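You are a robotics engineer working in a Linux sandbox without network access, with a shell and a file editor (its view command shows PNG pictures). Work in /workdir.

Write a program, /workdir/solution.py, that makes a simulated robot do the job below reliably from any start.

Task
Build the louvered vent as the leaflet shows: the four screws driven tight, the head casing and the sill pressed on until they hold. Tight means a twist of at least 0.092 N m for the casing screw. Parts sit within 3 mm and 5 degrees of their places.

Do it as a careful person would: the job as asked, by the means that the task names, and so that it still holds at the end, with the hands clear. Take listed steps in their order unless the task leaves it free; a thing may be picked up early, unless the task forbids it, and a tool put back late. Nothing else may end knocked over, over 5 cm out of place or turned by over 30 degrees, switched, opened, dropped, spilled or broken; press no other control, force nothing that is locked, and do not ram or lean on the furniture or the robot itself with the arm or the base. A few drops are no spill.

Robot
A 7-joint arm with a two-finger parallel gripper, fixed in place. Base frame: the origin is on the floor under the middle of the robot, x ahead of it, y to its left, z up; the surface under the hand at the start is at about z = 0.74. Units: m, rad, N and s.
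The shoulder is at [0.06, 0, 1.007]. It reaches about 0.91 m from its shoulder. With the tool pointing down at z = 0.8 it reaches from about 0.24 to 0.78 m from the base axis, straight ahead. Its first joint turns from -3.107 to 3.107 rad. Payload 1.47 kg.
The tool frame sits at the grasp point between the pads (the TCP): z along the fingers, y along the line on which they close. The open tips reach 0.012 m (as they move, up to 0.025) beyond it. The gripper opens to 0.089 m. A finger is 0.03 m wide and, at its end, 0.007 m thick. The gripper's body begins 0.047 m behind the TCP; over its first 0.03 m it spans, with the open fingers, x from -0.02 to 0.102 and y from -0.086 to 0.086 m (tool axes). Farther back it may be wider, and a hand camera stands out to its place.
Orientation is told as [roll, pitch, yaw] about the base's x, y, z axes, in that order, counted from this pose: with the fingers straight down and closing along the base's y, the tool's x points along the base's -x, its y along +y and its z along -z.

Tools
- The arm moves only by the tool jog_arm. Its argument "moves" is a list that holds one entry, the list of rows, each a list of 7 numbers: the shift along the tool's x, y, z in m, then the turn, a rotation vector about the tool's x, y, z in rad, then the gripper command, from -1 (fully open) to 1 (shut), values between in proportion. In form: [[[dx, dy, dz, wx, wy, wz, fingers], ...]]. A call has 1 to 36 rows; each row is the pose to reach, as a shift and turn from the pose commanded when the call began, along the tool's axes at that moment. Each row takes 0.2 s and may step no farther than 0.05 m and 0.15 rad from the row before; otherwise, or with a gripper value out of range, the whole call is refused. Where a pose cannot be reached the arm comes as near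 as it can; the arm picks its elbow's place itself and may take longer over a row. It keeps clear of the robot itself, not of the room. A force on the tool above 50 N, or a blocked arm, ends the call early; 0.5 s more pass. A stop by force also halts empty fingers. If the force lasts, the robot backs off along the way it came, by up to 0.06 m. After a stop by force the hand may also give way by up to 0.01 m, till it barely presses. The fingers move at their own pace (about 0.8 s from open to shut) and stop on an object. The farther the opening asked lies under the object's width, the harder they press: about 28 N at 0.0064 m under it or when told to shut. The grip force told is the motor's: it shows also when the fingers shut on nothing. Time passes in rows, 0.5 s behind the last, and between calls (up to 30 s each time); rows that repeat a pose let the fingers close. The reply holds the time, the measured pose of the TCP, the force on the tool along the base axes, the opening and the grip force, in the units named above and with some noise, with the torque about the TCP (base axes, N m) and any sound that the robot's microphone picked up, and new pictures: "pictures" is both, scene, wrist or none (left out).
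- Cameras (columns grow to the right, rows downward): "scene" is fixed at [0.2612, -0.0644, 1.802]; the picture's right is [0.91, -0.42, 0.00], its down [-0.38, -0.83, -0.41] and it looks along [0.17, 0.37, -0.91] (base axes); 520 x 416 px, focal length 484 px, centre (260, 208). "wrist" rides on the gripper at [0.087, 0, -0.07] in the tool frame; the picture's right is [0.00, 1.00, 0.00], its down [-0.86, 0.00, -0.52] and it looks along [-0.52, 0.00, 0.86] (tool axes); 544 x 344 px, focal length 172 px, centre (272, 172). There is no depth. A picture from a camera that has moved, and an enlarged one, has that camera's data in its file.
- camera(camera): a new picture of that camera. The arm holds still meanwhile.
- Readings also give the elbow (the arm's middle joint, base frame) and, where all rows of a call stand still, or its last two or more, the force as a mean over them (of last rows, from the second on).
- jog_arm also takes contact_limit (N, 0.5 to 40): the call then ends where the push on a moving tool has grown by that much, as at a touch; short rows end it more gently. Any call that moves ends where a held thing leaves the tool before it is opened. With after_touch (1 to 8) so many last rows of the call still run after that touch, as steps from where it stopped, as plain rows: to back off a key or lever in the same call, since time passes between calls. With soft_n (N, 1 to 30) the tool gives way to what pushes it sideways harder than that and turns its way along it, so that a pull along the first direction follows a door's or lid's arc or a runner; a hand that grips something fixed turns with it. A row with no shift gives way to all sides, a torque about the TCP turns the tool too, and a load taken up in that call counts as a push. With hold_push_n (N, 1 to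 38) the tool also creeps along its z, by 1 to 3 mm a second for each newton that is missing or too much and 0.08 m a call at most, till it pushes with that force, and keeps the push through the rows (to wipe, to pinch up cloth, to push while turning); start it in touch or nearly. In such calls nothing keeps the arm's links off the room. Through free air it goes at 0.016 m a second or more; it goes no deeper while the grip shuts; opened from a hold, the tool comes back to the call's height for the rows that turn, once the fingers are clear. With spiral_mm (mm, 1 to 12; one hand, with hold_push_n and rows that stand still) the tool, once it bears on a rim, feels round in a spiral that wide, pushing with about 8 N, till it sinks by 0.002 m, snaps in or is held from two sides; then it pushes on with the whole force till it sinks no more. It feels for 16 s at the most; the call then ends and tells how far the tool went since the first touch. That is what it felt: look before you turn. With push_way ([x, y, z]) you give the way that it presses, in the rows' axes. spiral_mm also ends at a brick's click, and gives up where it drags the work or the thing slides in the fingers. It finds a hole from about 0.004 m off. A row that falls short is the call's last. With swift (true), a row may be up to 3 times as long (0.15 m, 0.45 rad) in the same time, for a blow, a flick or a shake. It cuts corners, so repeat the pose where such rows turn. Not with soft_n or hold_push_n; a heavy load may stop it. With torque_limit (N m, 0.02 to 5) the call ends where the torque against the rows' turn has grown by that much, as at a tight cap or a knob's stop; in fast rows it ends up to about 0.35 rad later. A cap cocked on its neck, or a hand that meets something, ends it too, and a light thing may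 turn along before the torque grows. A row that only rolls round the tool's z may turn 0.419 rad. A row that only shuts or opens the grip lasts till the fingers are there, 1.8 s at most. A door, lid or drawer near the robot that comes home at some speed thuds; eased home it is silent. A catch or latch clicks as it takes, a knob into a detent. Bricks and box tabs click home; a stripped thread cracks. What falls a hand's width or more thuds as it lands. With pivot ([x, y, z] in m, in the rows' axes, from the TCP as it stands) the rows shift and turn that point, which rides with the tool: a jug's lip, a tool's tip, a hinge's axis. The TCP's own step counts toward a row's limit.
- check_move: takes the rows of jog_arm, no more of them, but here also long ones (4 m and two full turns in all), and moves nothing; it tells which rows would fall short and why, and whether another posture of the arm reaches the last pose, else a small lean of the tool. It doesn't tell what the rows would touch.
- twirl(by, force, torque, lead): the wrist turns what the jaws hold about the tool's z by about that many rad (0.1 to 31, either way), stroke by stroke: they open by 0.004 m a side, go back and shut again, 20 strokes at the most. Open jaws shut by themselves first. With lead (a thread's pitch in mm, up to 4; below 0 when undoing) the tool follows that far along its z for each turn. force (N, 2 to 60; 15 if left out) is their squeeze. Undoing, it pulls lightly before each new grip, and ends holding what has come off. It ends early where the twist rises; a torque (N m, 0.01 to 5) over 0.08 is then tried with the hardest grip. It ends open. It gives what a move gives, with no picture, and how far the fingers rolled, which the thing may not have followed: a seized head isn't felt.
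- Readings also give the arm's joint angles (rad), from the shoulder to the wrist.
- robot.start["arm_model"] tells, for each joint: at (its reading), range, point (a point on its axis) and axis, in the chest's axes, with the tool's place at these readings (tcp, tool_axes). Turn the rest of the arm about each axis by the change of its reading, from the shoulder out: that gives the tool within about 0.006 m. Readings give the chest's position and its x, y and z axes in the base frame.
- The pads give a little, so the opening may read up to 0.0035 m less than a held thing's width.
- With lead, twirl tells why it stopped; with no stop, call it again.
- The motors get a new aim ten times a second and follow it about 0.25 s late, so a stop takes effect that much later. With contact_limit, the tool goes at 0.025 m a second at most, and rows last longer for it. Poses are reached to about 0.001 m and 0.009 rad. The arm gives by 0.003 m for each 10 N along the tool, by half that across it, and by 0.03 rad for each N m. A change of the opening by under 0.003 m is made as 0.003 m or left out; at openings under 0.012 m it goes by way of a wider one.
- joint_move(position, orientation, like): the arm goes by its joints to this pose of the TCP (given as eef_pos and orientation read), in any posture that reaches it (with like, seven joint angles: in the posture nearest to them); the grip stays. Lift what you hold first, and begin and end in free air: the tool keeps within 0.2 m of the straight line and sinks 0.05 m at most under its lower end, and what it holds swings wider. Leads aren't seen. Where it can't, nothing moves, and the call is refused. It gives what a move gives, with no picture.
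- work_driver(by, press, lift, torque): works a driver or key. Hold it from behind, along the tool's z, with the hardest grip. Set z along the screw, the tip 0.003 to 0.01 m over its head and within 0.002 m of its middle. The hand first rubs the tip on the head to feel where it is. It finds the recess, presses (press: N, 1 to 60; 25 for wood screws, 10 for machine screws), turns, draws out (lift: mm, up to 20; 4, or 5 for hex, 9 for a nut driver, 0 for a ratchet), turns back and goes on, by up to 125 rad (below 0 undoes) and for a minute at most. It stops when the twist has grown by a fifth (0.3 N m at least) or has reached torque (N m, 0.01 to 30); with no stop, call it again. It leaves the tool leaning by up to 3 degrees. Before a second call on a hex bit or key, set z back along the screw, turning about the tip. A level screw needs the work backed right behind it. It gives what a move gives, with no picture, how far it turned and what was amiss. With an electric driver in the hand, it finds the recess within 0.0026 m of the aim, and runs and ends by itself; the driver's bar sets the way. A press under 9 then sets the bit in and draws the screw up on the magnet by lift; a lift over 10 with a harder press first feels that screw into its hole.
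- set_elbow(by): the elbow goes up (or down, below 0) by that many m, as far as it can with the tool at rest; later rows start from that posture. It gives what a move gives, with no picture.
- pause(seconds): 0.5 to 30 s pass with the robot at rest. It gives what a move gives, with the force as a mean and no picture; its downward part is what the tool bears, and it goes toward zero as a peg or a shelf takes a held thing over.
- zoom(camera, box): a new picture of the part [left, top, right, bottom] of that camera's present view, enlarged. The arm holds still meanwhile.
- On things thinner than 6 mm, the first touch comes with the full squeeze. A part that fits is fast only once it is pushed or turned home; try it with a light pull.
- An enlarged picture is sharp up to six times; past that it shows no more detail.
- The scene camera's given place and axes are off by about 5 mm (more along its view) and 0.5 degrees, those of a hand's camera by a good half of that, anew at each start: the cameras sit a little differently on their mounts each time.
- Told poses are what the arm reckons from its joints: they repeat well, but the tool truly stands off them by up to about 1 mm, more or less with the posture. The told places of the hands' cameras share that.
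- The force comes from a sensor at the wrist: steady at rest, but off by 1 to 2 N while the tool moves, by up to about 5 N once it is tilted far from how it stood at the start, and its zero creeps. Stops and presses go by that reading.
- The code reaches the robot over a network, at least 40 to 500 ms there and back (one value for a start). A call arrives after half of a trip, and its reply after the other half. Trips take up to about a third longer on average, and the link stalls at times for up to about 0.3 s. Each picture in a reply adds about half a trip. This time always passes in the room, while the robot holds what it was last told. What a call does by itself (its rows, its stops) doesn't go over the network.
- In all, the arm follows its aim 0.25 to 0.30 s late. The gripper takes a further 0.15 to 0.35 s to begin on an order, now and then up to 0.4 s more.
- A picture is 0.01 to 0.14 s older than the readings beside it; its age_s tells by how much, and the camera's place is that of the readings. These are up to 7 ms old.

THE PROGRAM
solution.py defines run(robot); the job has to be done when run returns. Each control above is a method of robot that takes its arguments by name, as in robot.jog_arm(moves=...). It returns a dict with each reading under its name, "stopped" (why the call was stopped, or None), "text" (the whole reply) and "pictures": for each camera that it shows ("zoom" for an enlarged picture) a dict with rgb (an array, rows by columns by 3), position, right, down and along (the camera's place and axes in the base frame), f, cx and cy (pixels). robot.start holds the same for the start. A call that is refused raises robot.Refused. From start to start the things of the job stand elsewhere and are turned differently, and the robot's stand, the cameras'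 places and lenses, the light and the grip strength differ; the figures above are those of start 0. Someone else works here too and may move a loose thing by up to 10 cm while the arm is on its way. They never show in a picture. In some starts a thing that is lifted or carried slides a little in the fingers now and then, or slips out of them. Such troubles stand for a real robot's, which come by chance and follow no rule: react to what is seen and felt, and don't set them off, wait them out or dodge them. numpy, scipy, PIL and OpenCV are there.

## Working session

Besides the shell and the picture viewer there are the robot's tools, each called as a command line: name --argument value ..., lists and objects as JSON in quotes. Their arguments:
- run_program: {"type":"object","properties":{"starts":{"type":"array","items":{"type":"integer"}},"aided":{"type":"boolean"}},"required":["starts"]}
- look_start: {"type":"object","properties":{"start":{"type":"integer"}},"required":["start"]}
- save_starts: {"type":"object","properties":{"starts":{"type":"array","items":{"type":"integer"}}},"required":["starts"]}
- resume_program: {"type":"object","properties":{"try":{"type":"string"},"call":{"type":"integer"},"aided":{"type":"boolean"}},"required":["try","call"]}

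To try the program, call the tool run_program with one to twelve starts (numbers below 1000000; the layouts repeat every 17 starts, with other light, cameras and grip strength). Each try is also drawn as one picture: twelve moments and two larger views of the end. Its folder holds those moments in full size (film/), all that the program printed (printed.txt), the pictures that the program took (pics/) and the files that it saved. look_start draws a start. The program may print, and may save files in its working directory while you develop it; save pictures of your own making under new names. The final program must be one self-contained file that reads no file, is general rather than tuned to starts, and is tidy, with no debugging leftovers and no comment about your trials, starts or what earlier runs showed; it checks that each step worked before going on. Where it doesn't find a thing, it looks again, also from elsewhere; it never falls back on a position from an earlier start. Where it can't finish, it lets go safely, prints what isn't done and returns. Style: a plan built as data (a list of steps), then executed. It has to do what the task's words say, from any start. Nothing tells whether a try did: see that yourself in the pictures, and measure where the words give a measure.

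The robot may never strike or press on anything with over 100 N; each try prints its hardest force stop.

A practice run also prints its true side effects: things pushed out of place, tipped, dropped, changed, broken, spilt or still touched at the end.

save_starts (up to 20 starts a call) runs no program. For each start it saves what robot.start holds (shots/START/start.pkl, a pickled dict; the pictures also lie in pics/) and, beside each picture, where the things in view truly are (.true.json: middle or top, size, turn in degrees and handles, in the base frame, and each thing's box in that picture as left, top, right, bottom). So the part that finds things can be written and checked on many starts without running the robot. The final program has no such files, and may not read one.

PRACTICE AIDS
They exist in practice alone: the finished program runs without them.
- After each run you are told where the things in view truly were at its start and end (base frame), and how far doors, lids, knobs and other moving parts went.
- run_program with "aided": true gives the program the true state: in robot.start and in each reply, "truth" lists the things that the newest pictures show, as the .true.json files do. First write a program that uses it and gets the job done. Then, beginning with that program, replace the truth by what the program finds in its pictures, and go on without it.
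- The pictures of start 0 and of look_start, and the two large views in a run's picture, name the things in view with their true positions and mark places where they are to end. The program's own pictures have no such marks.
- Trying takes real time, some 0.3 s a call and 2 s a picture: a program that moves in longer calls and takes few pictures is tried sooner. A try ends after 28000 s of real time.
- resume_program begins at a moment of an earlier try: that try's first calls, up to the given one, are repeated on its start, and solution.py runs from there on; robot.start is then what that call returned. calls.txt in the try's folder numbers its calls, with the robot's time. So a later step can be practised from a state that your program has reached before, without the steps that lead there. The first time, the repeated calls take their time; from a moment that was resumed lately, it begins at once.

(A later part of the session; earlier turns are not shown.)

```bash
cd /workdir/dev; cat p2_parts.py p3_vision.py
```

```text
# ---------------------------------------------------------------- the parts

# Each material's tone as it differs from the table's: log(red / green), log(blue / green) and
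# log(green); then how far the hue and the brightness may stray.
MATERIALS = {
    "table": ((0.0, 0.0, -0.2), 0.055, 1.0),
    "pine": ((0.24, -0.13, 0.45), 0.07, 0.35),
    "cream": ((0.17, -0.02, 0.45), 0.06, 0.4),
    "dark": ((0.39, -0.13, -0.55), 0.11, 0.9),
    "slat": ((0.52, -0.2, -0.1), 0.11, 0.7),
    "steel": ((0.14, 0.1, -0.2), 0.07, 2.0),
    "orange": ((0.85, -0.55, -0.2), 0.33, 1.0),
    "blue": ((-0.35, 0.65, -0.5), 0.3, 1.0),
}


def rectangle(x0, x1, y0, y1):
    return np.array([(x0, y0), (x1, y0), (x1, y1), (x0, y1)]) * MM


def circle(radius, x=0, y=0):
    angles = np.linspace(0, 2 * np.pi, 16, endpoint=False)
    return (np.c_[np.cos(angles), np.sin(angles)] * radius + (x, y)) * MM


def upright(outline, *heights):
    """The corners of an outline in x and y, set at some heights (mm)."""
    return np.array([(x, y, z * MM) for x, y in outline for z in heights])


def lengthwise(section, *places):
    """The corners of a section in y and z, set at some places along x (mm)."""
    return np.array([(x * MM, y, z) for y, z in section for x in places])


def rounded_box(half, radius, bottom, top):
    """The corners of a square bar with rounded edges (mm)."""
    angles = np.linspace(0, np.pi / 2, 4)
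    rings = []
    for angle in angles:
        quarter = (np.c_[np.cos(angles), np.sin(angles)] * np.cos(angle) * radius + half - radius) * MM
        inset = radius * (1 - np.sin(angle))
        rings += [upright(quarter * signs, bottom + inset, top - inset)
                  for signs in ((1, 1), (-1, 1), (-1, -1), (1, -1))]
    return np.vstack(rings)


class Part:
    """A part in its own axes: x along it, z up, the origin under its middle.

    pieces: (material, corners) of convex pieces, whose outlines are fitted to pictures.
    holes: (material, rim) of holes in it.
    faces: (material, height, outlines, margin) of top faces, by which it is searched for.
    """

    def __init__(self, name, size, pieces, faces=(), holes=()):
        self.name, self.pieces, self.faces, self.holes = name, pieces, faces, holes
        self.length, self.width, self.height = np.array(size) * MM
        self.corners = np.vstack([corners for _, corners in pieces])
        low, high = self.corners.min(0), self.corners.max(0)
        low[2] = min(low[2], 0)
        self.end_for_end = Pose.flat(low[0] + high[0], 0, 0, np.pi)
        ticks = [np.linspace(a, b, 2 + int((b - a) / 0.025)) for a, b in zip(low, high)]
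        self.bulk = np.stack(np.meshgrid(*ticks), -1).reshape(-1, 3)


FRAME_HEIGHT = 50 * MM
SCREW_HOLES = np.array([(u, v, 50) for v in (74, -74) for u in (-105, 105)]) * MM
HOLE_SHADE = 0.7 * MM
PEGS = [(u, side * v) for u, v in ((-156, 30), (-50, 74), (50, 74), (156, 45)) for side in (1, -1)]
FRAME_BOXES = [*((u - 3, u + 3, v - 3, v + 3, 50, 58) for u, v in PEGS),
               *((-165, 165, v - 9, v + 9, 0, 50) for v in (-73, 73)),
               *((u - 9, u + 9, -82, 82, 0, 50) for u in (-156, 156)),
               (-160, 160, -99, -82, 0, 16), (-182, -165, -78, 78, 0, 16)]
GROOVE_MOUTHS = (23.65 + 28 * (np.arange(9) - 4)) * MM
GROOVE_LENGTH = 62.8 * MM
RACK_SLOTS = 28 * (np.arange(9) - 4) * MM
RACK_BOXES = [(-80, 80, -135, 135, 0, 4), (-80, -67.5, -135, 135, 0, 25), (67.5, 80, -135, 135, 0, 25),
              *((-80, 80, max(y - 10, -135), min(y + 10, 135), 0, 25) for y in range(-126, 127, 28))]
RACK_HEIGHT = 25 * MM
SLAT_BOX = (-65.5, 65.5, -3.5, 3.5, 0, 58)
SLAT_FOOT = 5 * MM
PEG_HEIGHT = 8 * MM
KEYSTONE = np.array([(-11, -20.5), (11, -20.5), (16.5, 20.5), (-16.5, 20.5)]) * MM
SCREW_HEAD = Pose((0, 0, 4.5 * MM), turn(Y * 5.5 * DEG))
SCREW_TIP = SCREW_HEAD @ Pose((26.2 * MM, 0, 0))
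SCREW_STANDS = 15 * MM
DRIVER_FOOT = 7 * MM
STAND_HEIGHT = 70 * MM
CROSS = [rectangle(-6, 6, -1.2, 1.2), rectangle(-1.2, 1.2, -6, 6)]
HAND_DRIVER_FACES = [("not blue", 197, CROSS, 4)]

FRAME = Part("frame", (330, 164, 50), [("pine", upright(rectangle(-165, 165, -82, 82), 50))], [
    ("pine", 50, [rectangle(-165, 165, -82, -64), rectangle(-165, 165, 64, 82),
                  rectangle(-165, -147, -82, 82), rectangle(147, 165, -82, 82)], 14)])
SLAT = Part("slat", (131, 7, 58), [
    ("slat", np.r_[lengthwise(rectangle(-3.5, 3.5, 7, 51), -65.5, 65.5),
                   lengthwise(rectangle(-3.5, 3.5, 3, 55), -63.5, 63.5),
                   lengthwise(rectangle(-1.2, 1.2, 0, 58), -62.2, 62.2)])])
SLOTTED = np.r_[SLAT.corners[SLAT.corners[:, 2] > 0.02] + SLAT_FOOT * Z, upright(rectangle(-65.5, 65.5, -3.5, 3.5), 25)]
RACK = Part("rack", (131, 231, 63), [("slat", SLOTTED + y * Y) for y in RACK_SLOTS],
            [("slat", 45, [rectangle(-68, 68, y - 6, y + 6) for y in RACK_SLOTS / MM], 16)])
CASING = Part("side casing", (287, 32, 13),
              [("cream", upright(rectangle(-143.5, 143.5, -16, 16), 0, 13))],
              [("cream", 11, [rectangle(-143.5, 143.5, -16, 16)], 8)],
              [("cream", upright(circle(2.7, x), 13)) for x in (-105, 105)])
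SILL = Part("sill", (196, 23, 27),
            [("dark", np.r_[upright(rectangle(-98, 98, -11.5, 11.5), 0, 22.5),
                            upright(rectangle(-98, 98, -7, 7), 27)])],
            [("dark", 18, [rectangle(-98, 98, -12, 12)], 12)])
HEAD = Part("head casing", (196, 41, 30),
            [("cream", np.r_[upright(rectangle(-98, 98, -19.75, 19.75), 0, 16),
                             upright(rectangle(-98, 98, 14.75, 19.75), 26)]),
             ("dark", upright(KEYSTONE, 16, 30))],
            [("cream", 16, [rectangle(-98, -17, -20, 20), rectangle(17, 98, -20, 20)], 8),
             ("dark", 27, [KEYSTONE], 6)])
SCREW = Part("screw", (28.5, 9, 9),
             [("not table", SCREW_HEAD @ np.r_[lengthwise(circle(2.5), -2.9), lengthwise(circle(3.8), -1.3, 2.3)]),
              ("not table", SCREW_HEAD @ np.r_[lengthwise(circle(1.8), 2, 24.5), lengthwise(circle(1), 26.2)])],
             [(material, 3.5, [rectangle(-2.3, 2.3, -4.2, 4.2), rectangle(0, 26, -2, 2)], 4)
              for material in ("thin steel", "not table")])
STANDING_HEAD = Part("screw head", (9, 9, 15), [("not cream", upright(circle(4.4), 10.5, 13.5))])
DRIVER = Part("driver", (42, 42, 220), [("orange", rounded_box(21, 6.5, 112.7, 220))],
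              [("not orange", 227, CROSS, 6)])


# ---------------------------------------------------------------- pictures

def camera_of(picture):
    return Pose(picture["position"], np.column_stack([picture["right"], picture["down"], picture["along"]]))


def tones(rgb):
    red, green, blue = np.log(cv2.GaussianBlur(rgb.astype(np.float32), (0, 0), 0.7) + 4).transpose(2, 0, 1)
    return np.dstack([red - green, blue - green, green])


def table_tone(rgb):
    """The commonest tone among the greenish pixels."""
    pixels = tones(rgb).reshape(-1, 3)
    pixels = pixels[(pixels[:, 0] < -0.02) & (pixels[:, 0] + pixels[:, 1] < -0.15) & (pixels[:, 2] > 3.8)]
    if len(pixels) < 2000:
        raise Trouble("the table is not in view")
    tone = np.median(pixels, 0)
    for _ in range(5):
        tone = np.median(pixels[np.linalg.norm(pixels[:, :2] - tone[:2], axis=1) < 0.06], 0)
    return tone


def nudge(pose, change):
    """A pose shifted along and turned about its own axes."""
    return pose @ Pose(change[:3], turn(change[3:]))


class View:
    """A picture, with the means to find things in it."""

    def __init__(self, picture, correction, table, hand=()):
        self.rgb, self.told = picture["rgb"], camera_of(picture)
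        self.camera = self.told @ correction
        self.f, self.centre = picture["f"], np.array([picture["cx"], picture["cy"]]) - 0.5
        self.tones = tones(self.rgb) - np.float32(table)
        self.open = np.zeros(self.rgb.shape[:2], np.float32)
        self.open[4:-4, 4:-4] = 1
        for corners in hand:
            cv2.fillConvexPoly(self.open, cv2.convexHull(np.int32(self.project(corners))), 0)

    def project(self, points, camera=None):
        local = (camera or self.camera).local(points)
        return self.centre + self.f * local[..., :2] / np.maximum(local[..., 2:], 1e-3)

    def shows(self, points):
        """Which of the points lie in the picture, and not behind the hand."""
        return self.sample(self.open, self.project(np.atleast_2d(points))[None])[0] > 0.9

    def pixel_size(self, points):
        return self.camera.local(points)[..., 2] / self.f

    def ray(self, pixel):
        return unit(self.camera.R @ np.r_[(pixel - self.centre) / self.f, 1])

    def at_height(self, pixel, z):
        ray = self.ray(pixel)
        return self.camera.p + ray * (z - self.camera.p[2]) / ray[2]

    def likeness(self, material):
        """How much each pixel looks like a material, from 0 to 1. A burnt-out colour is only a bound."""
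        if material.startswith("not "):
            return 1 - self.likeness(material[4:])
        tone, hue, light = MATERIALS[material]
        off = (self.tones - np.float32(tone)) / np.float32([hue, hue, light])
        off[..., 0] = np.where(self.rgb[..., 0] > 243, np.maximum(off[..., 0], 0), off[..., 0])
        off[..., 1] = np.where(self.rgb[..., 1] > 243, np.minimum(off[..., 1], 0), off[..., 1])
        return np.exp(-0.5 * (off ** 2).sum(-1))

    @staticmethod
    def sample(image, pixels, border=cv2.BORDER_CONSTANT):
        return cv2.remap(image, pixels.astype(np.float32), None, cv2.INTER_LINEAR, borderMode=border)

    def flatten(self, image, middle, span, step):
        """An image as seen from straight above, on the level of a point, and the points of its cells."""
        ticks = np.arange(-int(span / step), int(span / step) + 1) * step
        points = middle + ticks[None, :, None] * X + ticks[:, None, None] * Y
        blur = 0.4 * step / max(self.pixel_size(middle), 1e-6)
        if 0.5 < blur < 10:
            image = cv2.GaussianBlur(image, (0, 0), blur)
        return self.sample(image, self.project(points)), points

    def _flat_likeness(self, material, middle, span, step):
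        """A likeness from above. "not ..." is anything but that material, "thin ..." its narrow stretches."""
        kind, _, name = material.rpartition(" ")
        flat = self.flatten(self.likeness(name), middle, span, step)[0]
        if kind == "thin":
            disc = cv2.getStructuringElement(cv2.MORPH_ELLIPSE, (2 * int(5 * MM / step) + 1,) * 2)
            return flat - cv2.morphologyEx(cv2.blur(flat, (3, 3)), cv2.MORPH_OPEN, disc)
        return -flat if kind == "not" else flat

    def search(self, faces, middle, span, step, count=1, spacing=0.03):
        """The best (score, pose) for a set of top faces that lie on the level of middle."""
        flats = [self._flat_likeness(material, middle + height * MM * Z, span, step)
                 for material, height, _, _ in faces]
        points = self.flatten(self.tones, middle, span, step)[1]
        radius = max(np.linalg.norm(np.vstack(outlines), axis=1).max() + margin * MM
                     for _, _, outlines, margin in faces)
        half = int(radius / step) + 2
        best, best_yaw = np.full(flats[0].shape, -9.0), np.zeros(flats[0].shape)
        for yaw in np.linspace(0, 2 * np.pi, int(np.clip(3 * radius / step, 36, 120)), endpoint=False):
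            score = 0
            for flat, (_, _, outlines, margin) in zip(flats, faces):
                inside = np.zeros((2 * half + 1, 2 * half + 1), np.uint8)
                for outline in outlines:
                    corners = outline @ turn(Z * yaw)[:2, :2].T / step + half
                    cv2.fillPoly(inside, [np.int32(corners * 16 + 0.5)], 1, shift=4)
                around = (cv2.distanceTransform(1 - inside, cv2.DIST_L2, 3) <= margin * MM / step) & (inside == 0)
                score = score + cv2.filter2D(flat, -1, np.float32(inside / inside.sum() - around / around.sum()),
                                             borderType=cv2.BORDER_CONSTANT) / len(faces)
            best_yaw[score > best] = yaw
            best = np.maximum(best, score)
        found = []
        for _ in range(count):
            cell = np.unravel_index(best.argmax(), best.shape)
            found.append((best[cell], Pose.flat(*points[cell], best_yaw[cell])))
            best[np.linalg.norm(points - points[cell], axis=-1) < spacing] = -9
        return found

    def _outline(self, part, pose):
        """For each piece and hole: its material, points on its outline, and the way out of the material."""
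        rims = [(*piece, 1) for piece in part.pieces] + [(*hole, -1) for hole in part.holes]
        pixels = [self.project(pose @ corners) for _, corners, _ in rims]
        hulls = [cv2.convexHull(np.float32(p), returnPoints=False).ravel() for p in pixels]
        for i, (material, corners, side) in enumerate(rims):
            points, normals = [], []
            for a, b in zip(hulls[i], np.roll(hulls[i], -1)):
                way = pixels[i][b] - pixels[i][a]
                length = np.linalg.norm(way)
                count = int(np.clip(length / 5, 1, 300))
                points.append(corners[a] + np.outer((np.arange(count) + 0.5) / count, corners[b] - corners[a]))
                normals.append(np.tile(side * np.array([way[1], -way[0]]) / max(length, 1e-9), (count, 1)))
            points, normals = np.vstack(points), np.vstack(normals)
            keep = self.shows(pose @ points)
            for j, (other, _) in enumerate(part.pieces):
                if j != i and side > 0 and (other == material or j > i):
                    rim = np.float32(pixels[j][hulls[j]])
                    keep &= [cv2.pointPolygonTest(rim, tuple(p), True) < -1 for p in self.project(pose @ points)]
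            if keep.any():
                yield material, points[keep], normals[keep]

    def _edges(self, likeness, pixels, normals, reach):
        """Where the likeness falls most along each normal (px), and by how much."""
        ticks = np.arange(-reach - 4, reach + 5)
        profile = self.sample(likeness, pixels[:, None] + ticks[:, None] * normals[:, None], cv2.BORDER_REPLICATE)
        fall = ndimage.correlate1d(profile, [0.2, 0.4, 0.4, 0, -0.4, -0.4, -0.2], axis=1)[:, 3:-3]
        ticks, rows = ticks[3:-3], np.arange(len(fall))
        peak = 1 + (fall * (1 - 0.3 * (ticks / reach) ** 2))[:, 1:-1].argmax(1)
        left, middle, right = (fall[rows, peak + k] for k in (-1, 0, 1))
        between = np.clip(0.5 * (right - left) / np.maximum(2 * middle - left - right, 1e-3), -1, 1)
        return ticks[peak] + between, middle

    def fit(self, part, pose, play, reach):
        """Fit a part's outline, found within reach (m). play: how far it may be off in each of six ways.

        The outline may show a little swollen or shrunk. Gives the pose, and the share that was found
        of those stretches of the outline that tell the worst seen way.
        """
        play = np.array(play, float)
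        free = np.flatnonzero(play)
        maps = {material: self.likeness(material) for material, _ in part.pieces}
        amounts, start = np.zeros(len(free) + 1), pose

        def posed(amounts):
            change = np.zeros(6)
            change[free] = amounts[:-1] * play[free]
            return nudge(start, change)

        for within in (reach, 0.7 * reach, 0.4 * reach, 0.2 * reach, 0):
            rows = []
            for material, points, normals in self._outline(part, pose):
                pixels, scale = self.project(pose @ points), self.pixel_size(pose @ points)
                offsets, falls = self._edges(maps[material], pixels, normals,
                                             int(np.clip(max(within, MM) / np.median(scale), 3, 60)))
                rows.append((points, normals, pixels + offsets[:, None] * normals, scale, falls))
            if not rows:
                return start, 0.0
            points, normals, targets, scale, falls = (np.concatenate(column) for column in zip(*rows))
            slack = np.maximum(np.maximum(0.3 * within, 0.3 * MM), 0.7 * scale)
            weight = np.clip(falls / 0.3 - 0.3, 0, 1)

            def misses(amounts):
                apart = ((self.project(posed(amounts) @ points) - targets) * normals).sum(1)
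                return (apart + 0.5 * amounts[-1]) * scale / slack

            amounts = least_squares(lambda a: np.r_[misses(a) * weight, a], amounts, loss="cauchy").x
            pose = posed(amounts)
        found = (np.abs(misses(amounts)) < 2.5) & (falls > 0.2)
        telling = [((misses(amounts + 0.01 * way) - misses(amounts)) / 0.01) ** 2 for way in np.eye(len(amounts))[:-1]]
        return pose, min(say @ found / (say.sum() + 1) for say in telling)

    def hole(self, place, diameter, reach):
        """The pixel of a dark round hole in a level face, near a place; None if there is none."""
        step, radius = diameter / 24, 12
        flat, points = self.flatten(np.exp(self.tones[..., 2]), place, reach + diameter, step)
        ticks = np.arange(-2 * radius, 2 * radius + 1)
        apart = np.hypot(ticks[None], ticks[:, None])
        inner, outer = apart < 0.75 * radius, (apart > 1.2 * radius) & (apart < 1.6 * radius)
        rim = cv2.erode(cv2.blur(flat, (5, 5)), np.uint8(outer))
        contrast = rim - cv2.filter2D(flat, -1, np.float32(inner / inner.sum()))
        contrast = contrast[2 * radius:-2 * radius, 2 * radius:-2 * radius]
        row, column = np.unravel_index(contrast.argmax(), contrast.shape)
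        window = np.s_[row:row + len(ticks), column:column + len(ticks)]
        bright, dark = np.median(flat[window][outer]), np.median(flat[window][inner])
        if contrast.max() < 0.2 * bright or dark > 0.65 * bright:
            return None
        weight = np.clip(2 * (bright - flat[window]) / (bright - dark) - 0.5, 0, 1) * (apart < 1.4 * radius)
        if not 0.6 < weight.sum() / (np.pi * radius ** 2) < 1.35:
            return None
        return self.project(np.tensordot(weight, points[window], 2) / weight.sum())


class Eye:
    """The camera on the hand."""

    def __init__(self, arm):
        self.arm = arm
        picture = arm.robot.start["pictures"]["wrist"]
        self.mount = arm.tool.inv() @ camera_of(picture)
        self.f, self.centre = picture["f"], np.array([picture["cx"], picture["cy"]])
        self.size = np.array(picture["rgb"].shape[1::-1])
        self.correction, self.table = Pose(), None

    def _view(self, picture):
        hand = [self.arm.tool @ corners for corners in hand_blocks(self.arm.gap)]
        return View(picture, self.correction, self.table, hand)

    def whole(self):
        picture = self.arm.robot.camera(camera="wrist")["pictures"]["wrist"]
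        if self.table is None:
            self.table = table_tone(picture["rgb"][:self.size[1] // 2])
        return self._view(picture)

    def look(self, points, margin=0.01):
        """A picture of some points and a margin round them, as large as it can be."""
        local = (self.arm.tool @ self.mount @ self.correction).local(np.atleast_2d(points))
        depth = np.maximum(local[:, 2:], 0.02)
        pixels, rim = self.centre + self.f * local[:, :2] / depth, self.f * margin / depth
        low, high = np.clip((pixels - rim).min(0), 0, self.size), np.clip((pixels + rim).max(0), 0, self.size)
        half = self.size / 2 * np.clip(((high - low) / self.size).max(), 1 / 6, 0.999)
        middle = np.clip((low + high) / 2, half, self.size - half)
        box = [float(edge) for edge in (*(middle - half), *(middle + half))]
        return self._view(self.arm.robot.zoom(camera="wrist", box=box)["pictures"]["zoom"])

    def aimed(self, target, yaw, slant, distance):
        """The tool's pose for seeing a target, clear of the fingers; the sight slants toward the yaw."""
        sight = np.sin(slant) * heading(yaw) - np.cos(slant) * Z
        axes = axes_from(sight, np.cross(heading(yaw), Z)) @ turn(-8 * DEG * X)
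        return Pose(target - distance * sight, axes) @ self.mount.inv()

    @staticmethod
    def locate(sightings, frame):
        """The frame's pose on the table from (view, hole, pixel) sightings, and the worst miss."""
        def misses(values):
            pose = nudge(frame, np.r_[values[:2], 0, 0, 0, values[2]])
            return np.concatenate([(view.project(pose @ hole) - pixel) * view.pixel_size(frame @ hole) / MM
                                   for view, hole, pixel in sightings])

        answer = least_squares(misses, np.zeros(3), x_scale=0.005)
        return nudge(frame, np.r_[answer.x[:2], 0, 0, 0, answer.x[2]]), np.abs(answer.fun).max() * MM

    def calibrate(self, sightings, frame):
        """Find the camera's true mounting and the frame's pose from (view, hole, pixel) sightings."""
        play = np.array([4 * MM] * 3 + [0.006] * 3)

        def unpack(values):
            shift = np.r_[values[6:9], 0, 0, values[9]]
            return nudge(Pose(), values[:6]), nudge(frame, shift)

        def misses(values):
            correction, pose = unpack(values)
            return np.concatenate([(view.project(pose @ hole, view.told @ correction) - pixel)
                                   * view.pixel_size(frame @ hole) / (0.3 * MM)
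                                   for view, hole, pixel in sightings] + [values[:6] / play])

        answer = least_squares(misses, np.zeros(10), loss="soft_l1", x_scale=0.005)
        self.correction, pose = unpack(answer.x)
        return pose, 0.3 * MM * np.median(np.abs(answer.fun[:-6]))
```

```bash
cd /workdir/dev; cat p4_room.py
```

```text
# ---------------------------------------------------------------- the hand in the room

TABLE = 0.74
LITTER = 31
SLIDE = 22 * MM
RISES = (0, 0.075, 0.1, 0.125, 0.15, 0.18, 0.21, 0.25, 0.3, 0.36, 0.44)
FLAT = (20 * MM, 20 * MM, 0, 0, 0, 0.3)


class Ground:
    """What lies on the table round a point, from a picture taken above it.

    known: the corners of convex things that are left out of it.
    """

    SPAN = 0.16

    def __init__(self, view, middle, known=()):
        self.middle = middle + 3 * MM * Z
        table = view.flatten(view.likeness("table"), self.middle, self.SPAN, MM)[0]
        free = np.uint8(cv2.medianBlur(table, 3) > 0.2)
        self.table = cv2.morphologyEx(free, cv2.MORPH_OPEN, np.ones((5, 5), np.uint8))
        if self.table.any():
            cv2.fillConvexPoly(self.table, cv2.convexHull(cv2.findNonZero(self.table)), 1)
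            free |= 1 - cv2.erode(self.table, np.ones((5, 5), np.uint8))
        for corners in known:
            shadow = np.array([view.at_height(pixel, self.middle[2]) for pixel in view.project(corners)])
            hull = cv2.convexHull(np.int32(self._cells(shadow) + 0.5))
            cv2.fillConvexPoly(free, hull, 1)
            cv2.polylines(free, [hull], True, 1, thickness=4)
        self.distance = cv2.distanceTransform(free, cv2.DIST_L2, 5) * MM

    def _cells(self, points):
        return (points - self.middle)[:, :2] / MM + int(self.SPAN / MM)

    def bears(self, points):
        return View.sample(self.table, self._cells(points)[None]).all()

    def clearance(self, points, radii):
        beside = View.sample(self.distance, self._cells(points)[None])[0]
        above = np.maximum(0, points[:, 2] - self.middle[2] + (3 - LITTER) * MM)
        return (np.hypot(beside, above) - radii).min()


class Room:
    """The table and the things on it, as boxes: x, y and z limits (mm) in the axes of a pose."""

    def __init__(self):
        self.things = {}
        self.put("robot", Pose(), (-100, 110, -100, 100, 0, 1080))
        for name, top in (("table", 0), ("litter", LITTER), ("unseen", 270)):
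            self.put(name, Pose(TABLE * Z), (-2000, 2000, -2000, 2000, -500, top))

    def put(self, name, pose, *boxes):
        low, high = np.reshape(boxes, (-1, 1, 3, 2)).transpose(3, 0, 1, 2) * MM
        self.things[name] = (pose, (low + high) / 2, (high - low) / 2)

    def drop(self, name):
        self.things.pop(name, None)

    def low_boxes(self):
        """The corners of each box that stands less than a hand high on the table."""
        signs = np.array([(x, y, z) for x in (-1, 1) for y in (-1, 1) for z in (-1, 1)])
        boxes = [pose @ (middle + signs * half) for pose, middles, halves in self.things.values()
                 for middle, half in zip(middles, halves)]
        return [corners for corners in boxes if np.abs(corners[:, 2] - TABLE).max() < 0.1]

    def clearance(self, points, radii=0, skip=()):
        """The least room between some spheres and the things, bar those whose names begin as in skip."""
        least = np.inf
        for name, (pose, middles, halves) in self.things.items():
            if not name.startswith(tuple(skip)):
                out = np.abs(pose.local(points) - middles) - halves
                apart = np.linalg.norm(np.maximum(out, 0), axis=-1) + np.minimum(out.max(-1), 0)
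                least = min(least, (apart - radii).min())
        return least


def best_of(options, merit):
    """From (cost, option) pairs, the option with the most merit for its cost; None if none has any."""
    best, most = None, -np.inf
    for cost, option in sorted(options, key=lambda pair: pair[0]):
        if 1 - cost <= most:
            break
        worth = merit(option)
        if worth > 0 and worth - cost > most:
            best, most = option, worth - cost
    return best


class Worker:
    """Moves, looks, takes and lets go. hold is the pose of the held part in the tool's axes."""

    def __init__(self, robot):
        self.arm = Arm(robot)
        self.eye = Eye(self.arm)
        self.room = Room()
        self.table = TABLE
        self.leads = defaultdict(list)
        self.part = self.hold = self.grip_gap = self.ground = None

    def on_table(self, point):
        return np.r_[point[:2], self.table]

    def _spheres(self, pose, q, gap):
        """The hand, the held part, and the forearm wherever the arm may choose to put its elbow."""
        _, shoulder, _, elbow, _, wrist, _ = self.arm.model.forward(q)[1]
        elbows = [wrist + turn(unit(wrist - shoulder) * swing) @ (elbow - wrist) for swing in (-0.6, 0, 0.6)]
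        hand, forearm = hand_spheres(gap), np.vstack([np.linspace(wrist, end, 7)[:5] for end in elbows])
        load = self.hold @ self.part.bulk if self.part else np.empty((0, 3))
        return (np.r_[pose @ hand[:, :3], forearm, pose @ load],
                np.r_[hand[:, 3], np.full(len(forearm), 0.06), np.zeros(len(load))])

    def _clearances(self, pose, q, gap, skip=()):
        """The room left to the known things and to the small ones on the table."""
        spheres = self._spheres(pose, q, gap or self.arm.gap)
        if self.ground is None:
            return self.room.clearance(*spheres, skip), np.inf
        return self.room.clearance(*spheres, ["litter", *skip]), self.ground.clearance(*spheres)

    def clearance(self, pose, q=None):
        q = self.arm.model.posture(pose) if q is None else q
        return -1.0 if q is None else min(self._clearances(pose, q, None))

    def merit(self, pose, gap=None, skip=(), margin=0.01):
        """1 for a pose that is easy to reach and well clear of things, 0 or less for one that won't do."""
        q = self.arm.model.posture(pose) if pose.z[2] < -0.3 else None
        ease = self.arm.model.ease(q)
        if ease <= 0:
            return -1.0
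        things, litter = self._clearances(pose, q, gap, skip)
        return min(1.0, ease / 0.35, things / margin, litter / (3 * MM))

    def nearness(self, first, second):
        """1 for two poses between which the joints need not turn, and the less the more they do."""
        return np.exp(-np.abs(self.arm.model.posture(first) - self.arm.model.posture(second)).sum() / 20)

    def choose(self, options, what, merit=None):
        choice = best_of(options, merit or self.merit)
        if choice is None:
            raise Trouble(f"no way to {what}")
        return choice

    def glide(self, *poses, **options):
        try:
            self.arm.glide(poses, **options)
        finally:
            self.check_hold()

    def travel(self, goal):
        """Go to a pose through free air. An empty hand stops on the way if the arm's posture has drifted."""
        way = self._way_to(goal)
        if self.part:
            return self.glide(*way, goal)
        self.glide(*way)
        for _ in range(5):
            postures = self.arm.unwinding()
            if not len(postures):
                break
            if min(self.clearance(self.arm.model.forward(q)[0], q) for q in postures) > 0.025:
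                self.arm.unwind()
                break
            higher = self.arm.raised(self.arm.aim, self.arm.aim.p[2] + 0.06)
            if min(self.merit(higher), self.merit(higher.toward(self.arm.aim, 0.5))) <= 0:
                break
            self.glide(higher)
        if max(self.arm.aim.gap_to(goal)) > 2 * MM:
            self.glide(*self._way_to(goal), goal)

    def _way_to(self, goal):
        """The lowest safe way to a place above a pose."""
        start = self.arm.aim
        ends = self.clearance(start), self.clearance(goal)
        if ends[1] < 0:
            raise Trouble("there is no room for the hand")
        need = np.clip(min(ends) - 2 * MM, 3 * MM, SLIDE if self.part else 15 * MM)
        for level, rise in product((True, False) if self.part else (False,), RISES):
            for way in self.arm.routes(goal, self.table + rise, level):
                legs = (start.toward(way[0], 0.5), goal.toward(way[-1], 0.5))
                if (all(self.clearance(pose) >= need for pose in way)
                        and all(self.clearance(leg) > min(need, end - MM) for leg, end in zip(legs, ends))):
                    return way
        raise Trouble("no free way for the arm")

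    def look_down(self, target, distance, yaw=None, slant=0.0):
        """Bring the camera over a target, as near as can be to the way asked."""
        yaw = self.arm.model.outward(target) if yaw is None else yaw
        options = [(abs(swing) / 3 + abs(tip) + 2 * more, self.eye.aimed(target, yaw + swing, slant + tip, distance + more))
                   for swing in (0, 0.4, -0.4, 0.8, -0.8, 1.4, -1.4) for tip in (0, 0.15, -0.15, 0.3, 0.5)
                   for more in (0, 0.06, 0.12)]
        self.travel(self.choose(options, "look there"))

    def feel(self, goal, limit=4, step=0.045):
        """Move till the hand meets something. Tells how far short of the goal it ended."""
        way = unit(goal.p - self.arm.aim.p)
        self.arm.move(goal, step=step, contact_limit=limit)
        self.check_hold()
        return (goal.p - self.arm.tool.p) @ way

    def shut_on(self, part, hold, least, most):
        """Shut the fingers, and tell whether they hold something as wide as the part."""
        before = self.arm.gap
        if least < self.arm.set_gap(0) < most:
            self.part, self.hold, self.grip_gap = part, hold, self.arm.gap
            return True
        self.arm.set_gap(before)
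        return False

    def check_hold(self):
        if self.part and self.arm.gap < min(0.4 * self.grip_gap, self.grip_gap - 2 * MM):
            lost, self.part = self.part, None
            self.leads[lost].insert(0, self.on_table(self.arm.tool @ self.hold @ lost.bulk.mean(0)))
            raise Trouble(f"the {lost.name} slipped out of the fingers")

    def gauge(self, place):
        """Touch the held part down at a pose where it will rest, to learn how far it has slid in the fingers."""
        goal = place @ self.hold.inv()
        self.glide(goal + SLIDE * Z)
        slid = self.feel(goal - 4 * MM * Z, step=3 * MM) - 4 * MM
        self.hold = (goal + slid * Z).inv() @ place
        self.rise(4 * MM)

    def let_go(self, gap):
        self.part = None
        self.arm.set_gap(gap)

    def rise(self, height):
        self.glide(self.arm.aim + height * Z)
```

```bash
cd /workdir/dev; sed -n 1,330p p5_job.py
```

```text
# ---------------------------------------------------------------- the job

# Where to look for loose parts, in the frame's axes; the nearest to a part's usual side comes first.
STATIONS = np.array([(0, -190, 0), (300, -150, 0), (380, 30, 0), (-330, -100, 0)]) * MM
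# For each loose part: the search's step and least score, and the picture's half width.
SEARCH = {CASING: (3 * MM, 0.35, 0.27), SILL: (3 * MM, 0.35, 0.22), HEAD: (3 * MM, 0.35, 0.22),
          SCREW: (MM, 0.24, 0.125)}
DOWN_GROOVE = unit((-1, 0, -1))
SCREW_LEAN = 55 * DEG
CORNER = 13 * MM


SLAT_FLIPS = [Pose(SLAT.height / 2 * Z, turn(np.pi * axis)) @ Pose(-SLAT.height / 2 * Z) for axis in (0 * Z, Z, X, Y)]


def slat_grips():
    """The ways to hold a slat: their cost, the tool's pose in the slat's axes, and the width that is held."""
    for (rank, lean), offset, level in product(enumerate((-30, -20, 20, 40, 50)), (0, 25), (38, 45)):
        hand = grasp((-offset * MM, 0, level * MM), (lean < 0) * np.pi, lean * DEG, SLAT.width)
        yield 0.1 * rank + offset / 100 + (level - 38) / 40, hand, SLAT.width


class Job(Worker):
    def __init__(self, robot):
        super().__init__(robot)
        self.tries = 0
        self.frame = self.rack = self.driver = None
        self.sightings = []
        self.slots, self.grooves = list(range(9)), [*range(1, 9), 0]
        self.target = self.unpushed = None
        self.holes, self.heads = {}, {}

    # ---- getting to know the place

    def find_frame(self):
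        scene = camera_of(self.arm.robot.start["pictures"]["scene"])
        model = self.arm.model
        yaw = model.outward(scene.p + scene.z * (TABLE - scene.p[2]) / scene.z[2])
        yaw += (0, 0.35, -0.35, 0.8, -0.8)[self.tries % 5]
        spot = self.on_table(model.shoulder) + 0.48 * heading(yaw)
        self.look_down(spot, 0.455, yaw, 8 * DEG)
        score, frame = self.eye.whole().search(FRAME.faces, spot, 0.5, 4 * MM)[0]
        if score < 0.3:
            raise Trouble("the frame is not in view")
        if frame.y @ (frame.p - model.shoulder) < 0:
            frame = frame @ Pose(R=turn(Z * np.pi))
        self.frame, self.sightings = frame, []
        self.look_down(frame @ (FRAME_HEIGHT * Z), 0.38)
        if self.sight_holes(14 * MM) < 3:
            raise Trouble("what looked like the frame has no screw holes")
        self.settle_frame()

    def sight_holes(self, reach):
        """Note where the frame's screw holes show from here. Tells how many did."""
        count = len(self.sightings)
        for hole in SCREW_HOLES - HOLE_SHADE * Z:
            view = self.eye.look(self.frame @ hole)
            pixel = view.hole(self.frame @ hole, 4.2 * MM, reach) if view.shows(self.frame @ hole) else None
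            if pixel is not None:
                self.sightings.append((view, hole, pixel))
        return len(self.sightings) - count

    def settle_frame(self):
        self.frame, miss = self.eye.calibrate(self.sightings, self.frame)
        self.table = self.frame.p[2]
        self.room.put("table", self.frame, (-2000, 2000, -2000, 2000, -500, 0))
        self.room.put("frame", self.frame, *FRAME_BOXES)
        self.room.put("leaflet", self.frame @ Pose((0, 98 * MM, 0), turn(-26.8 * DEG * X)), (-400, 190, 0, 60, 0, 300))
        self.room.put("leaflet's foot", self.frame, (-400, 190, 98, 500, 0, 10))
        return miss

    def find_driver(self):
        """Find the electric driver by the cross on its top, and the stand by the hand driver beside it."""
        spots = [self.frame @ (u * MM, v * MM, 0) for u, v in ((280, 100), (300, -50), (430, 100), (150, 150))]
        for spot in ([self.on_table(self.driver.p)] if self.driver else []) + spots:
            for _ in range(2):
                self.look_down(spot + 0.227 * Z, 0.26, slant=20 * DEG)
                view = self.eye.look(spot + 0.227 * Z, 0.14)
                score, pose = view.search(DRIVER.faces, spot, 0.14, MM)[0]
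                if score < 0.2:
                    break
                pose, share = self.eye.look((pose + DRIVER_FOOT * Z) @ DRIVER.corners).fit(
                    DRIVER, pose + DRIVER_FOOT * Z, (5 * MM, 5 * MM, MM, 0.02, 0.02, 0.2), 4 * MM)
                if share > 0.6:
                    self.driver = pose
                    return self.place_stand(view)
                spot = self.on_table(pose.p)
        raise Trouble("the electric driver was not found")

    def place_stand(self, view):
        foot = self.on_table(self.driver.p)
        score, other = view.search(HAND_DRIVER_FACES, foot, 0.1, MM)[0]
        beside = other.p - foot
        if score > 0.3 and 0.06 < np.linalg.norm(beside) < 0.11:
            stand = Pose(foot, axes_from(Z, beside))
            self.room.put("stand", stand, (-55, 139, -35, 35, 0, 70))
            self.room.put("hand driver", other, (-18, 18, -18, 18, 0, 198))
        else:
            self.room.put("stand", Pose(foot, self.frame.R), (-55, 139, -90, 90, 0, 70))
            self.room.put("hand driver", Pose(foot, self.frame.R), (45, 100, -70, 70, 0, 198))
        self.room.put("driver", self.driver, (-22, 22, -22, 22, 60, 221))
        self.room.drop("unseen")

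    def calibrate(self):
        """Learn how the camera truly sits from the frame's screw holes, seen from several sides."""
        middle = self.frame @ (FRAME_HEIGHT * Z)
        yaw = self.arm.model.outward(middle)
        for swing, slant, distance in ((80, -10, 0.27), (40, 25, 0.3), (0, 0, 0.22), (-40, 25, 0.3), (-80, -10, 0.27)):
            self.look_down(middle, distance, yaw + swing * DEG, slant * DEG)
            self.sight_holes(10 * MM)
            miss = self.settle_frame()
        if len(self.sightings) < 12 or miss > 0.5 * MM:
            raise Trouble("the frame's holes could not be measured")

    def relocate_frame(self):
        """Measure the frame anew: it has some play in its fence."""
        self.sightings = []
        self.look_down(self.frame @ (FRAME_HEIGHT * Z), 0.24 + 0.04 * self.tries)
        if self.sight_holes(5 * MM) < 3:
            raise Trouble("the frame's holes are not in view")
        frame, miss = self.eye.locate(self.sightings, self.frame)
        note('   LOCATE',self.frame.local(frame.p)*1000,(frame.yaw-self.frame.yaw)/DEG,miss*1000)
        if miss > MM:
            raise Trouble("the frame's holes could not be measured")
        self.frame = frame

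    def find_rack(self):
        for station in np.roll(STATIONS, 1 - self.tries, 0)[:2]:
            spot = self.frame @ station
            self.look_down(spot, 0.42)
            score, pose = self.eye.look(spot, 0.26).search(RACK.faces, spot, 0.2, 3 * MM)[0]
            if score < 0.25:
                continue
            self.look_down(pose.p + 0.06 * Z, 0.3)
            view = self.eye.look(pose @ RACK.corners, 0.03)
            pose = view.search(RACK.faces, pose.p, 0.16, 2 * MM)[0][1]
            pose, share = view.fit(RACK, pose, FLAT, 6 * MM)
            if share > 0.3:
                self.rack = pose
                self.room.put("rack", pose, *RACK_BOXES)
                for slot in self.slots:
                    self.room.put(f"slat {slot}", self.slot_pose(slot), SLAT_BOX)
                return
        raise Trouble("the rack of slats was not found")

    # ---- loose parts

    def sight(self, part, spot, count):
        """Likely poses of a part on the free table round a spot, from where the camera is."""
        step, least, span = SEARCH[part]
        found = self.eye.look(spot, span).search(part.faces, spot, span, step, count, max(part.width, 0.03))
        return [pose for score, pose in found
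                if score > least and self.room.clearance(pose.p + 3 * MM * Z, skip=["table", "litter"]) > 0]

    def spots_for(self, part):
        """Places where a part was seen: earlier, and then in a survey of the table."""
        leads = self.leads[part]
        while leads:
            yield leads.pop(0)
        for station in STATIONS if part is CASING else np.roll(STATIONS, -1, 0):
            spot = self.frame @ station
            self.look_down(spot, 0.45)
            tiles = [(u, v, 0) for u in (-0.11, 0.11) for v in (-0.06, 0.1)] if part is SCREW else [(0, 0, 0)]
            for tile in tiles:
                for pose in self.sight(part, spot + self.frame.R @ tile, 4 if part is SCREW else 2):
                    if all(np.linalg.norm(pose.p - lead) > 0.02 for lead in leads):
                        leads.append(pose.p)
            while leads:
                yield leads.pop(0)

    def find(self, part):
        """The pose of a loose part. What lies round it is noted in self.ground."""
        self.ground = None
        for spot in self.spots_for(part):
            self.look_down(spot, 0.33)
            for pose in sorted(self.sight(part, spot, 3), key=lambda pose: np.linalg.norm(pose.p - spot) > 0.03):
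                view = self.eye.look(pose @ part.corners, 0.01 + part.length / 40)
                fits = [view.fit(part, way, FLAT, 4 * MM + part.length / 40) for way in (pose, pose @ part.end_for_end)]
                pose, share = max(fits, key=lambda fit: fit[1])
                if share > 0.55:
                    known = self.room.low_boxes() + [pose @ corners for _, corners in part.pieces]
                    self.ground = Ground(self.eye.look(pose.p, Ground.SPAN), pose.p, known)
                    return pose
        raise Trouble(f"no {part.name} was found")

    def approach(self, part, pose, grip, gap):
        """Hover over a grip and look once more. Gives the part's pose and the grip as they are now."""
        self.leads[part].insert(0, self.on_table(pose.p))
        self.arm.set_gap(gap)
        self.travel(grip + 0.045 * Z)
        now, share = self.eye.look(pose @ part.corners).fit(part, pose, FLAT, 3 * MM)
        if share < 0.4:
            raise Trouble(f"the {part.name} is no longer where it was")
        return now, now @ pose.inv() @ grip

    def take_bar(self, part, depth, offsets, places):
        """Take a casing or the sill across its width, the fingertips a depth above its foot."""
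        def merit(option):
            hold = option[0].inv() @ pose
            return min(self.merit(*option, ["table"]),
                       max(self.merit(place @ hold.inv(), part.width + 0.012, ["frame"]) for place in places))

        pose, options = self.find(part), []
        for (rank, offset), side, lean, slack in product(enumerate(offsets), (1, -1), (0, 0.3), (0.016, 0.008)):
            grip = grasp(pose @ (side * offset * MM, 0, depth + lean * CORNER), pose.yaw + (side < 0) * np.pi,
                         lean, part.width)
            options.append((0.1 * rank + lean + 20 * (0.016 - slack), (grip, part.width + slack)))
        grip, gap = self.choose(options, f"take the {part.name}", merit)
        pose, grip = self.approach(part, pose, grip, gap)
        self.glide(grip + 0.035 * Z)
        if self.feel(grip) > 3 * MM or not self.shut_on(part, self.arm.tool.inv() @ pose, part.width - 4 * MM, part.width + 3 * MM):
            self.rise(0.05)
            raise Trouble(f"the fingers missed the {part.name}")
        self.hold.p[1] = 0
        self.leads[part].pop(0)
        self.rise(0.06)

    def seat(self, places):
        """Lower the held part onto its pegs, in one of the poses that are right for it, and let go."""
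        part = self.part
        options = [(abs(roll) * 4, place @ Pose(R=turn(X * roll)))
                   for place in places for roll in np.array([0, 3, -3, 5, -5, 8, -8]) * DEG]
        place = self.choose(options, f"set down the {part.name}",
                            lambda pose: self.merit(pose @ self.hold.inv(), part.width + 0.012, ["frame"]))
        self.travel(place @ self.hold.inv() + 0.04 * Z)
        self.arm.sounds.clear()
        for attempt, (du, dv) in enumerate(((0, 0), (0, 0), (1.5, 0), (-1.5, 0), (0, 1.5), (0, -1.5), (3, 0), (-3, 0))):
            if attempt == 1:
                self.gauge(place + PEG_HEIGHT * Z + 7 * MM * place.x)
            goal = place @ self.hold.inv() + self.frame.R @ (du * MM, dv * MM, 0)
            self.glide(goal + (12 * MM if attempt else PEG_HEIGHT + SLIDE) * Z)
            unloaded = self.arm.force[2]
            short = self.feel(goal - 2 * MM * Z, step=2.5 * MM) - 2 * MM
            while short > 2.5 * MM and self.arm.force[2] < unloaded + 7:
                self.arm.move(self.arm.aim - 1.5 * MM * Z)
                self.check_hold()
                short = self.arm.tool.p[2] - goal.p[2]
            if short <= 2.5 * MM:
                self.let_go(part.width + 0.012)
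                return self.rise(0.045)
            self.rise(12 * MM)
        self.rise(0.03)
        raise Trouble(f"the {part.name} does not go onto its pegs")

    # ---- slats

    def slot_pose(self, slot):
        return self.rack @ Pose((0, RACK_SLOTS[slot], SLAT_FOOT))

    def slat_pose(self, groove, depth):
        """The pose of a slat whose lower edge is a depth into a groove."""
        mouth = Pose((GROOVE_MOUTHS[groove], 0, FRAME_HEIGHT), axes_from(-DOWN_GROOVE, Y))
        return self.frame @ (mouth + depth * DOWN_GROOVE)

    def target_for(self, hand, gap):
        """The first empty groove, and the depth, to which a slat can be brought with the hand so placed on it."""
        for depth, groove in product((24 * MM, 18 * MM), self.grooves):
            worth = min(self.merit(self.slat_pose(groove, way) @ hand, gap, ["litter"], 3 * MM) for way in (depth, -0.045))
            if worth > 0.3:
                return groove, depth
        return None

    def take_slat(self):
        slot = self.slots[0]
        pose = self.slot_pose(slot)

        def merit(option):
            way, hand, width = option
            worth = min(self.merit(way @ hand, width + 0.009, [f"slat {slot}"], 1.5 * MM),
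                        *(self.merit(self.slat_pose(groove, way) @ hand, width + 6 * MM, ["litter"], 2 * MM) for way in (depth, -0.045)))
            return worth * self.nearness(way @ hand, self.slat_pose(groove, depth) @ hand) if worth > 0 else worth

        groove = self.grooves[0]
        depth = 24 * MM if 0 < groove < 8 else 20 * MM
        options = [(cost, (pose @ flip, hand, width)) for cost, hand, width in slat_grips() for flip in SLAT_FLIPS[:2]]
        pose, hand, width = self.choose(options, "take a slat", merit)
        self.target, grip = (groove, depth), pose @ hand
        self.arm.set_gap(width + 0.009)
        self.travel(grip + 0.045 * Z)
        self.glide(grip + 0.03 * Z)
        if self.feel(grip) > 4 * MM or not self.shut_on(SLAT, self.arm.tool.inv() @ pose, 4.5 * MM, 9 * MM):
            self.rise(0.045)
            raise Trouble("the fingers missed the slat")
        self.hold.p[1] = 0
        self.room.drop(f"slat {self.slots.pop(0)}")
        self.rise(0.082)

    def insert_slat(self):
        groove, depth = self.target
        self.travel(self.slat_pose(groove, -0.045) @ self.hold.inv())
        for along, across in ((0, 0), (2.5, 0), (-2.5, 0), (0, 1.5), (0, -1.5), (5, 0), (-5, 0)):
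            hand = Pose((along * MM, across * MM, 0)) @ self.hold.inv()
            self.glide(self.slat_pose(groove, -SLIDE) @ hand)
            if self.feel(self.slat_pose(groove, depth) @ hand) < 5 * MM:
                self.let_go(self.grip_gap + 6 * MM)
                self.unpushed = groove
                return self.glide(self.slat_pose(groove, depth - 0.035) @ hand)
        self.glide(self.slat_pose(groove, -0.045) @ hand)
        raise Trouble("the slat does not go into its grooves")

    def push_slat(self, groove, offset):
        """Push a slat down its grooves with shut fingers. Tells how far short of home it ended."""
        home = self.slat_pose(groove, GROOVE_LENGTH)
        options = []
        for (rank, lean), roll in product(enumerate(np.array([20, -20, 30, -30, 40, -40]) * DEG), (23, 35)):
            side = np.sign(lean)
            hand = grasp((offset, 0, SLAT.height), (lean < 0) * np.pi, lean, 0, -side * CORNER, -side * roll * DEG)
            options.append((0.05 * rank + (roll - 23) / 40, home @ hand))
        goal = self.choose(options, "push the slat",
                           lambda pose: min(self.merit(pose + out * home.z, MM, ["frame"]) for out in (0, 0.055)))
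        self.arm.set_gap(0)
        self.travel(goal + 0.055 * home.z)
        short = self.feel(goal - 5 * MM * home.z, 6) - 5 * MM
        self.glide(goal + 0.055 * home.z)
        return short

    def fit_slat(self):
        if self.unpushed is None:
            if self.part is not SLAT:
                if self.leads[SLAT]:
                    self.retrieve_slat()
                else:
                    self.take_slat()
            self.insert_slat()
        groove = self.unpushed
        shorts = [self.push_slat(groove, 0)]
        if shorts[0] > 3 * MM:
            shorts = [self.push_slat(groove, offset) for offset in (0.035, -0.035, 0)]
```

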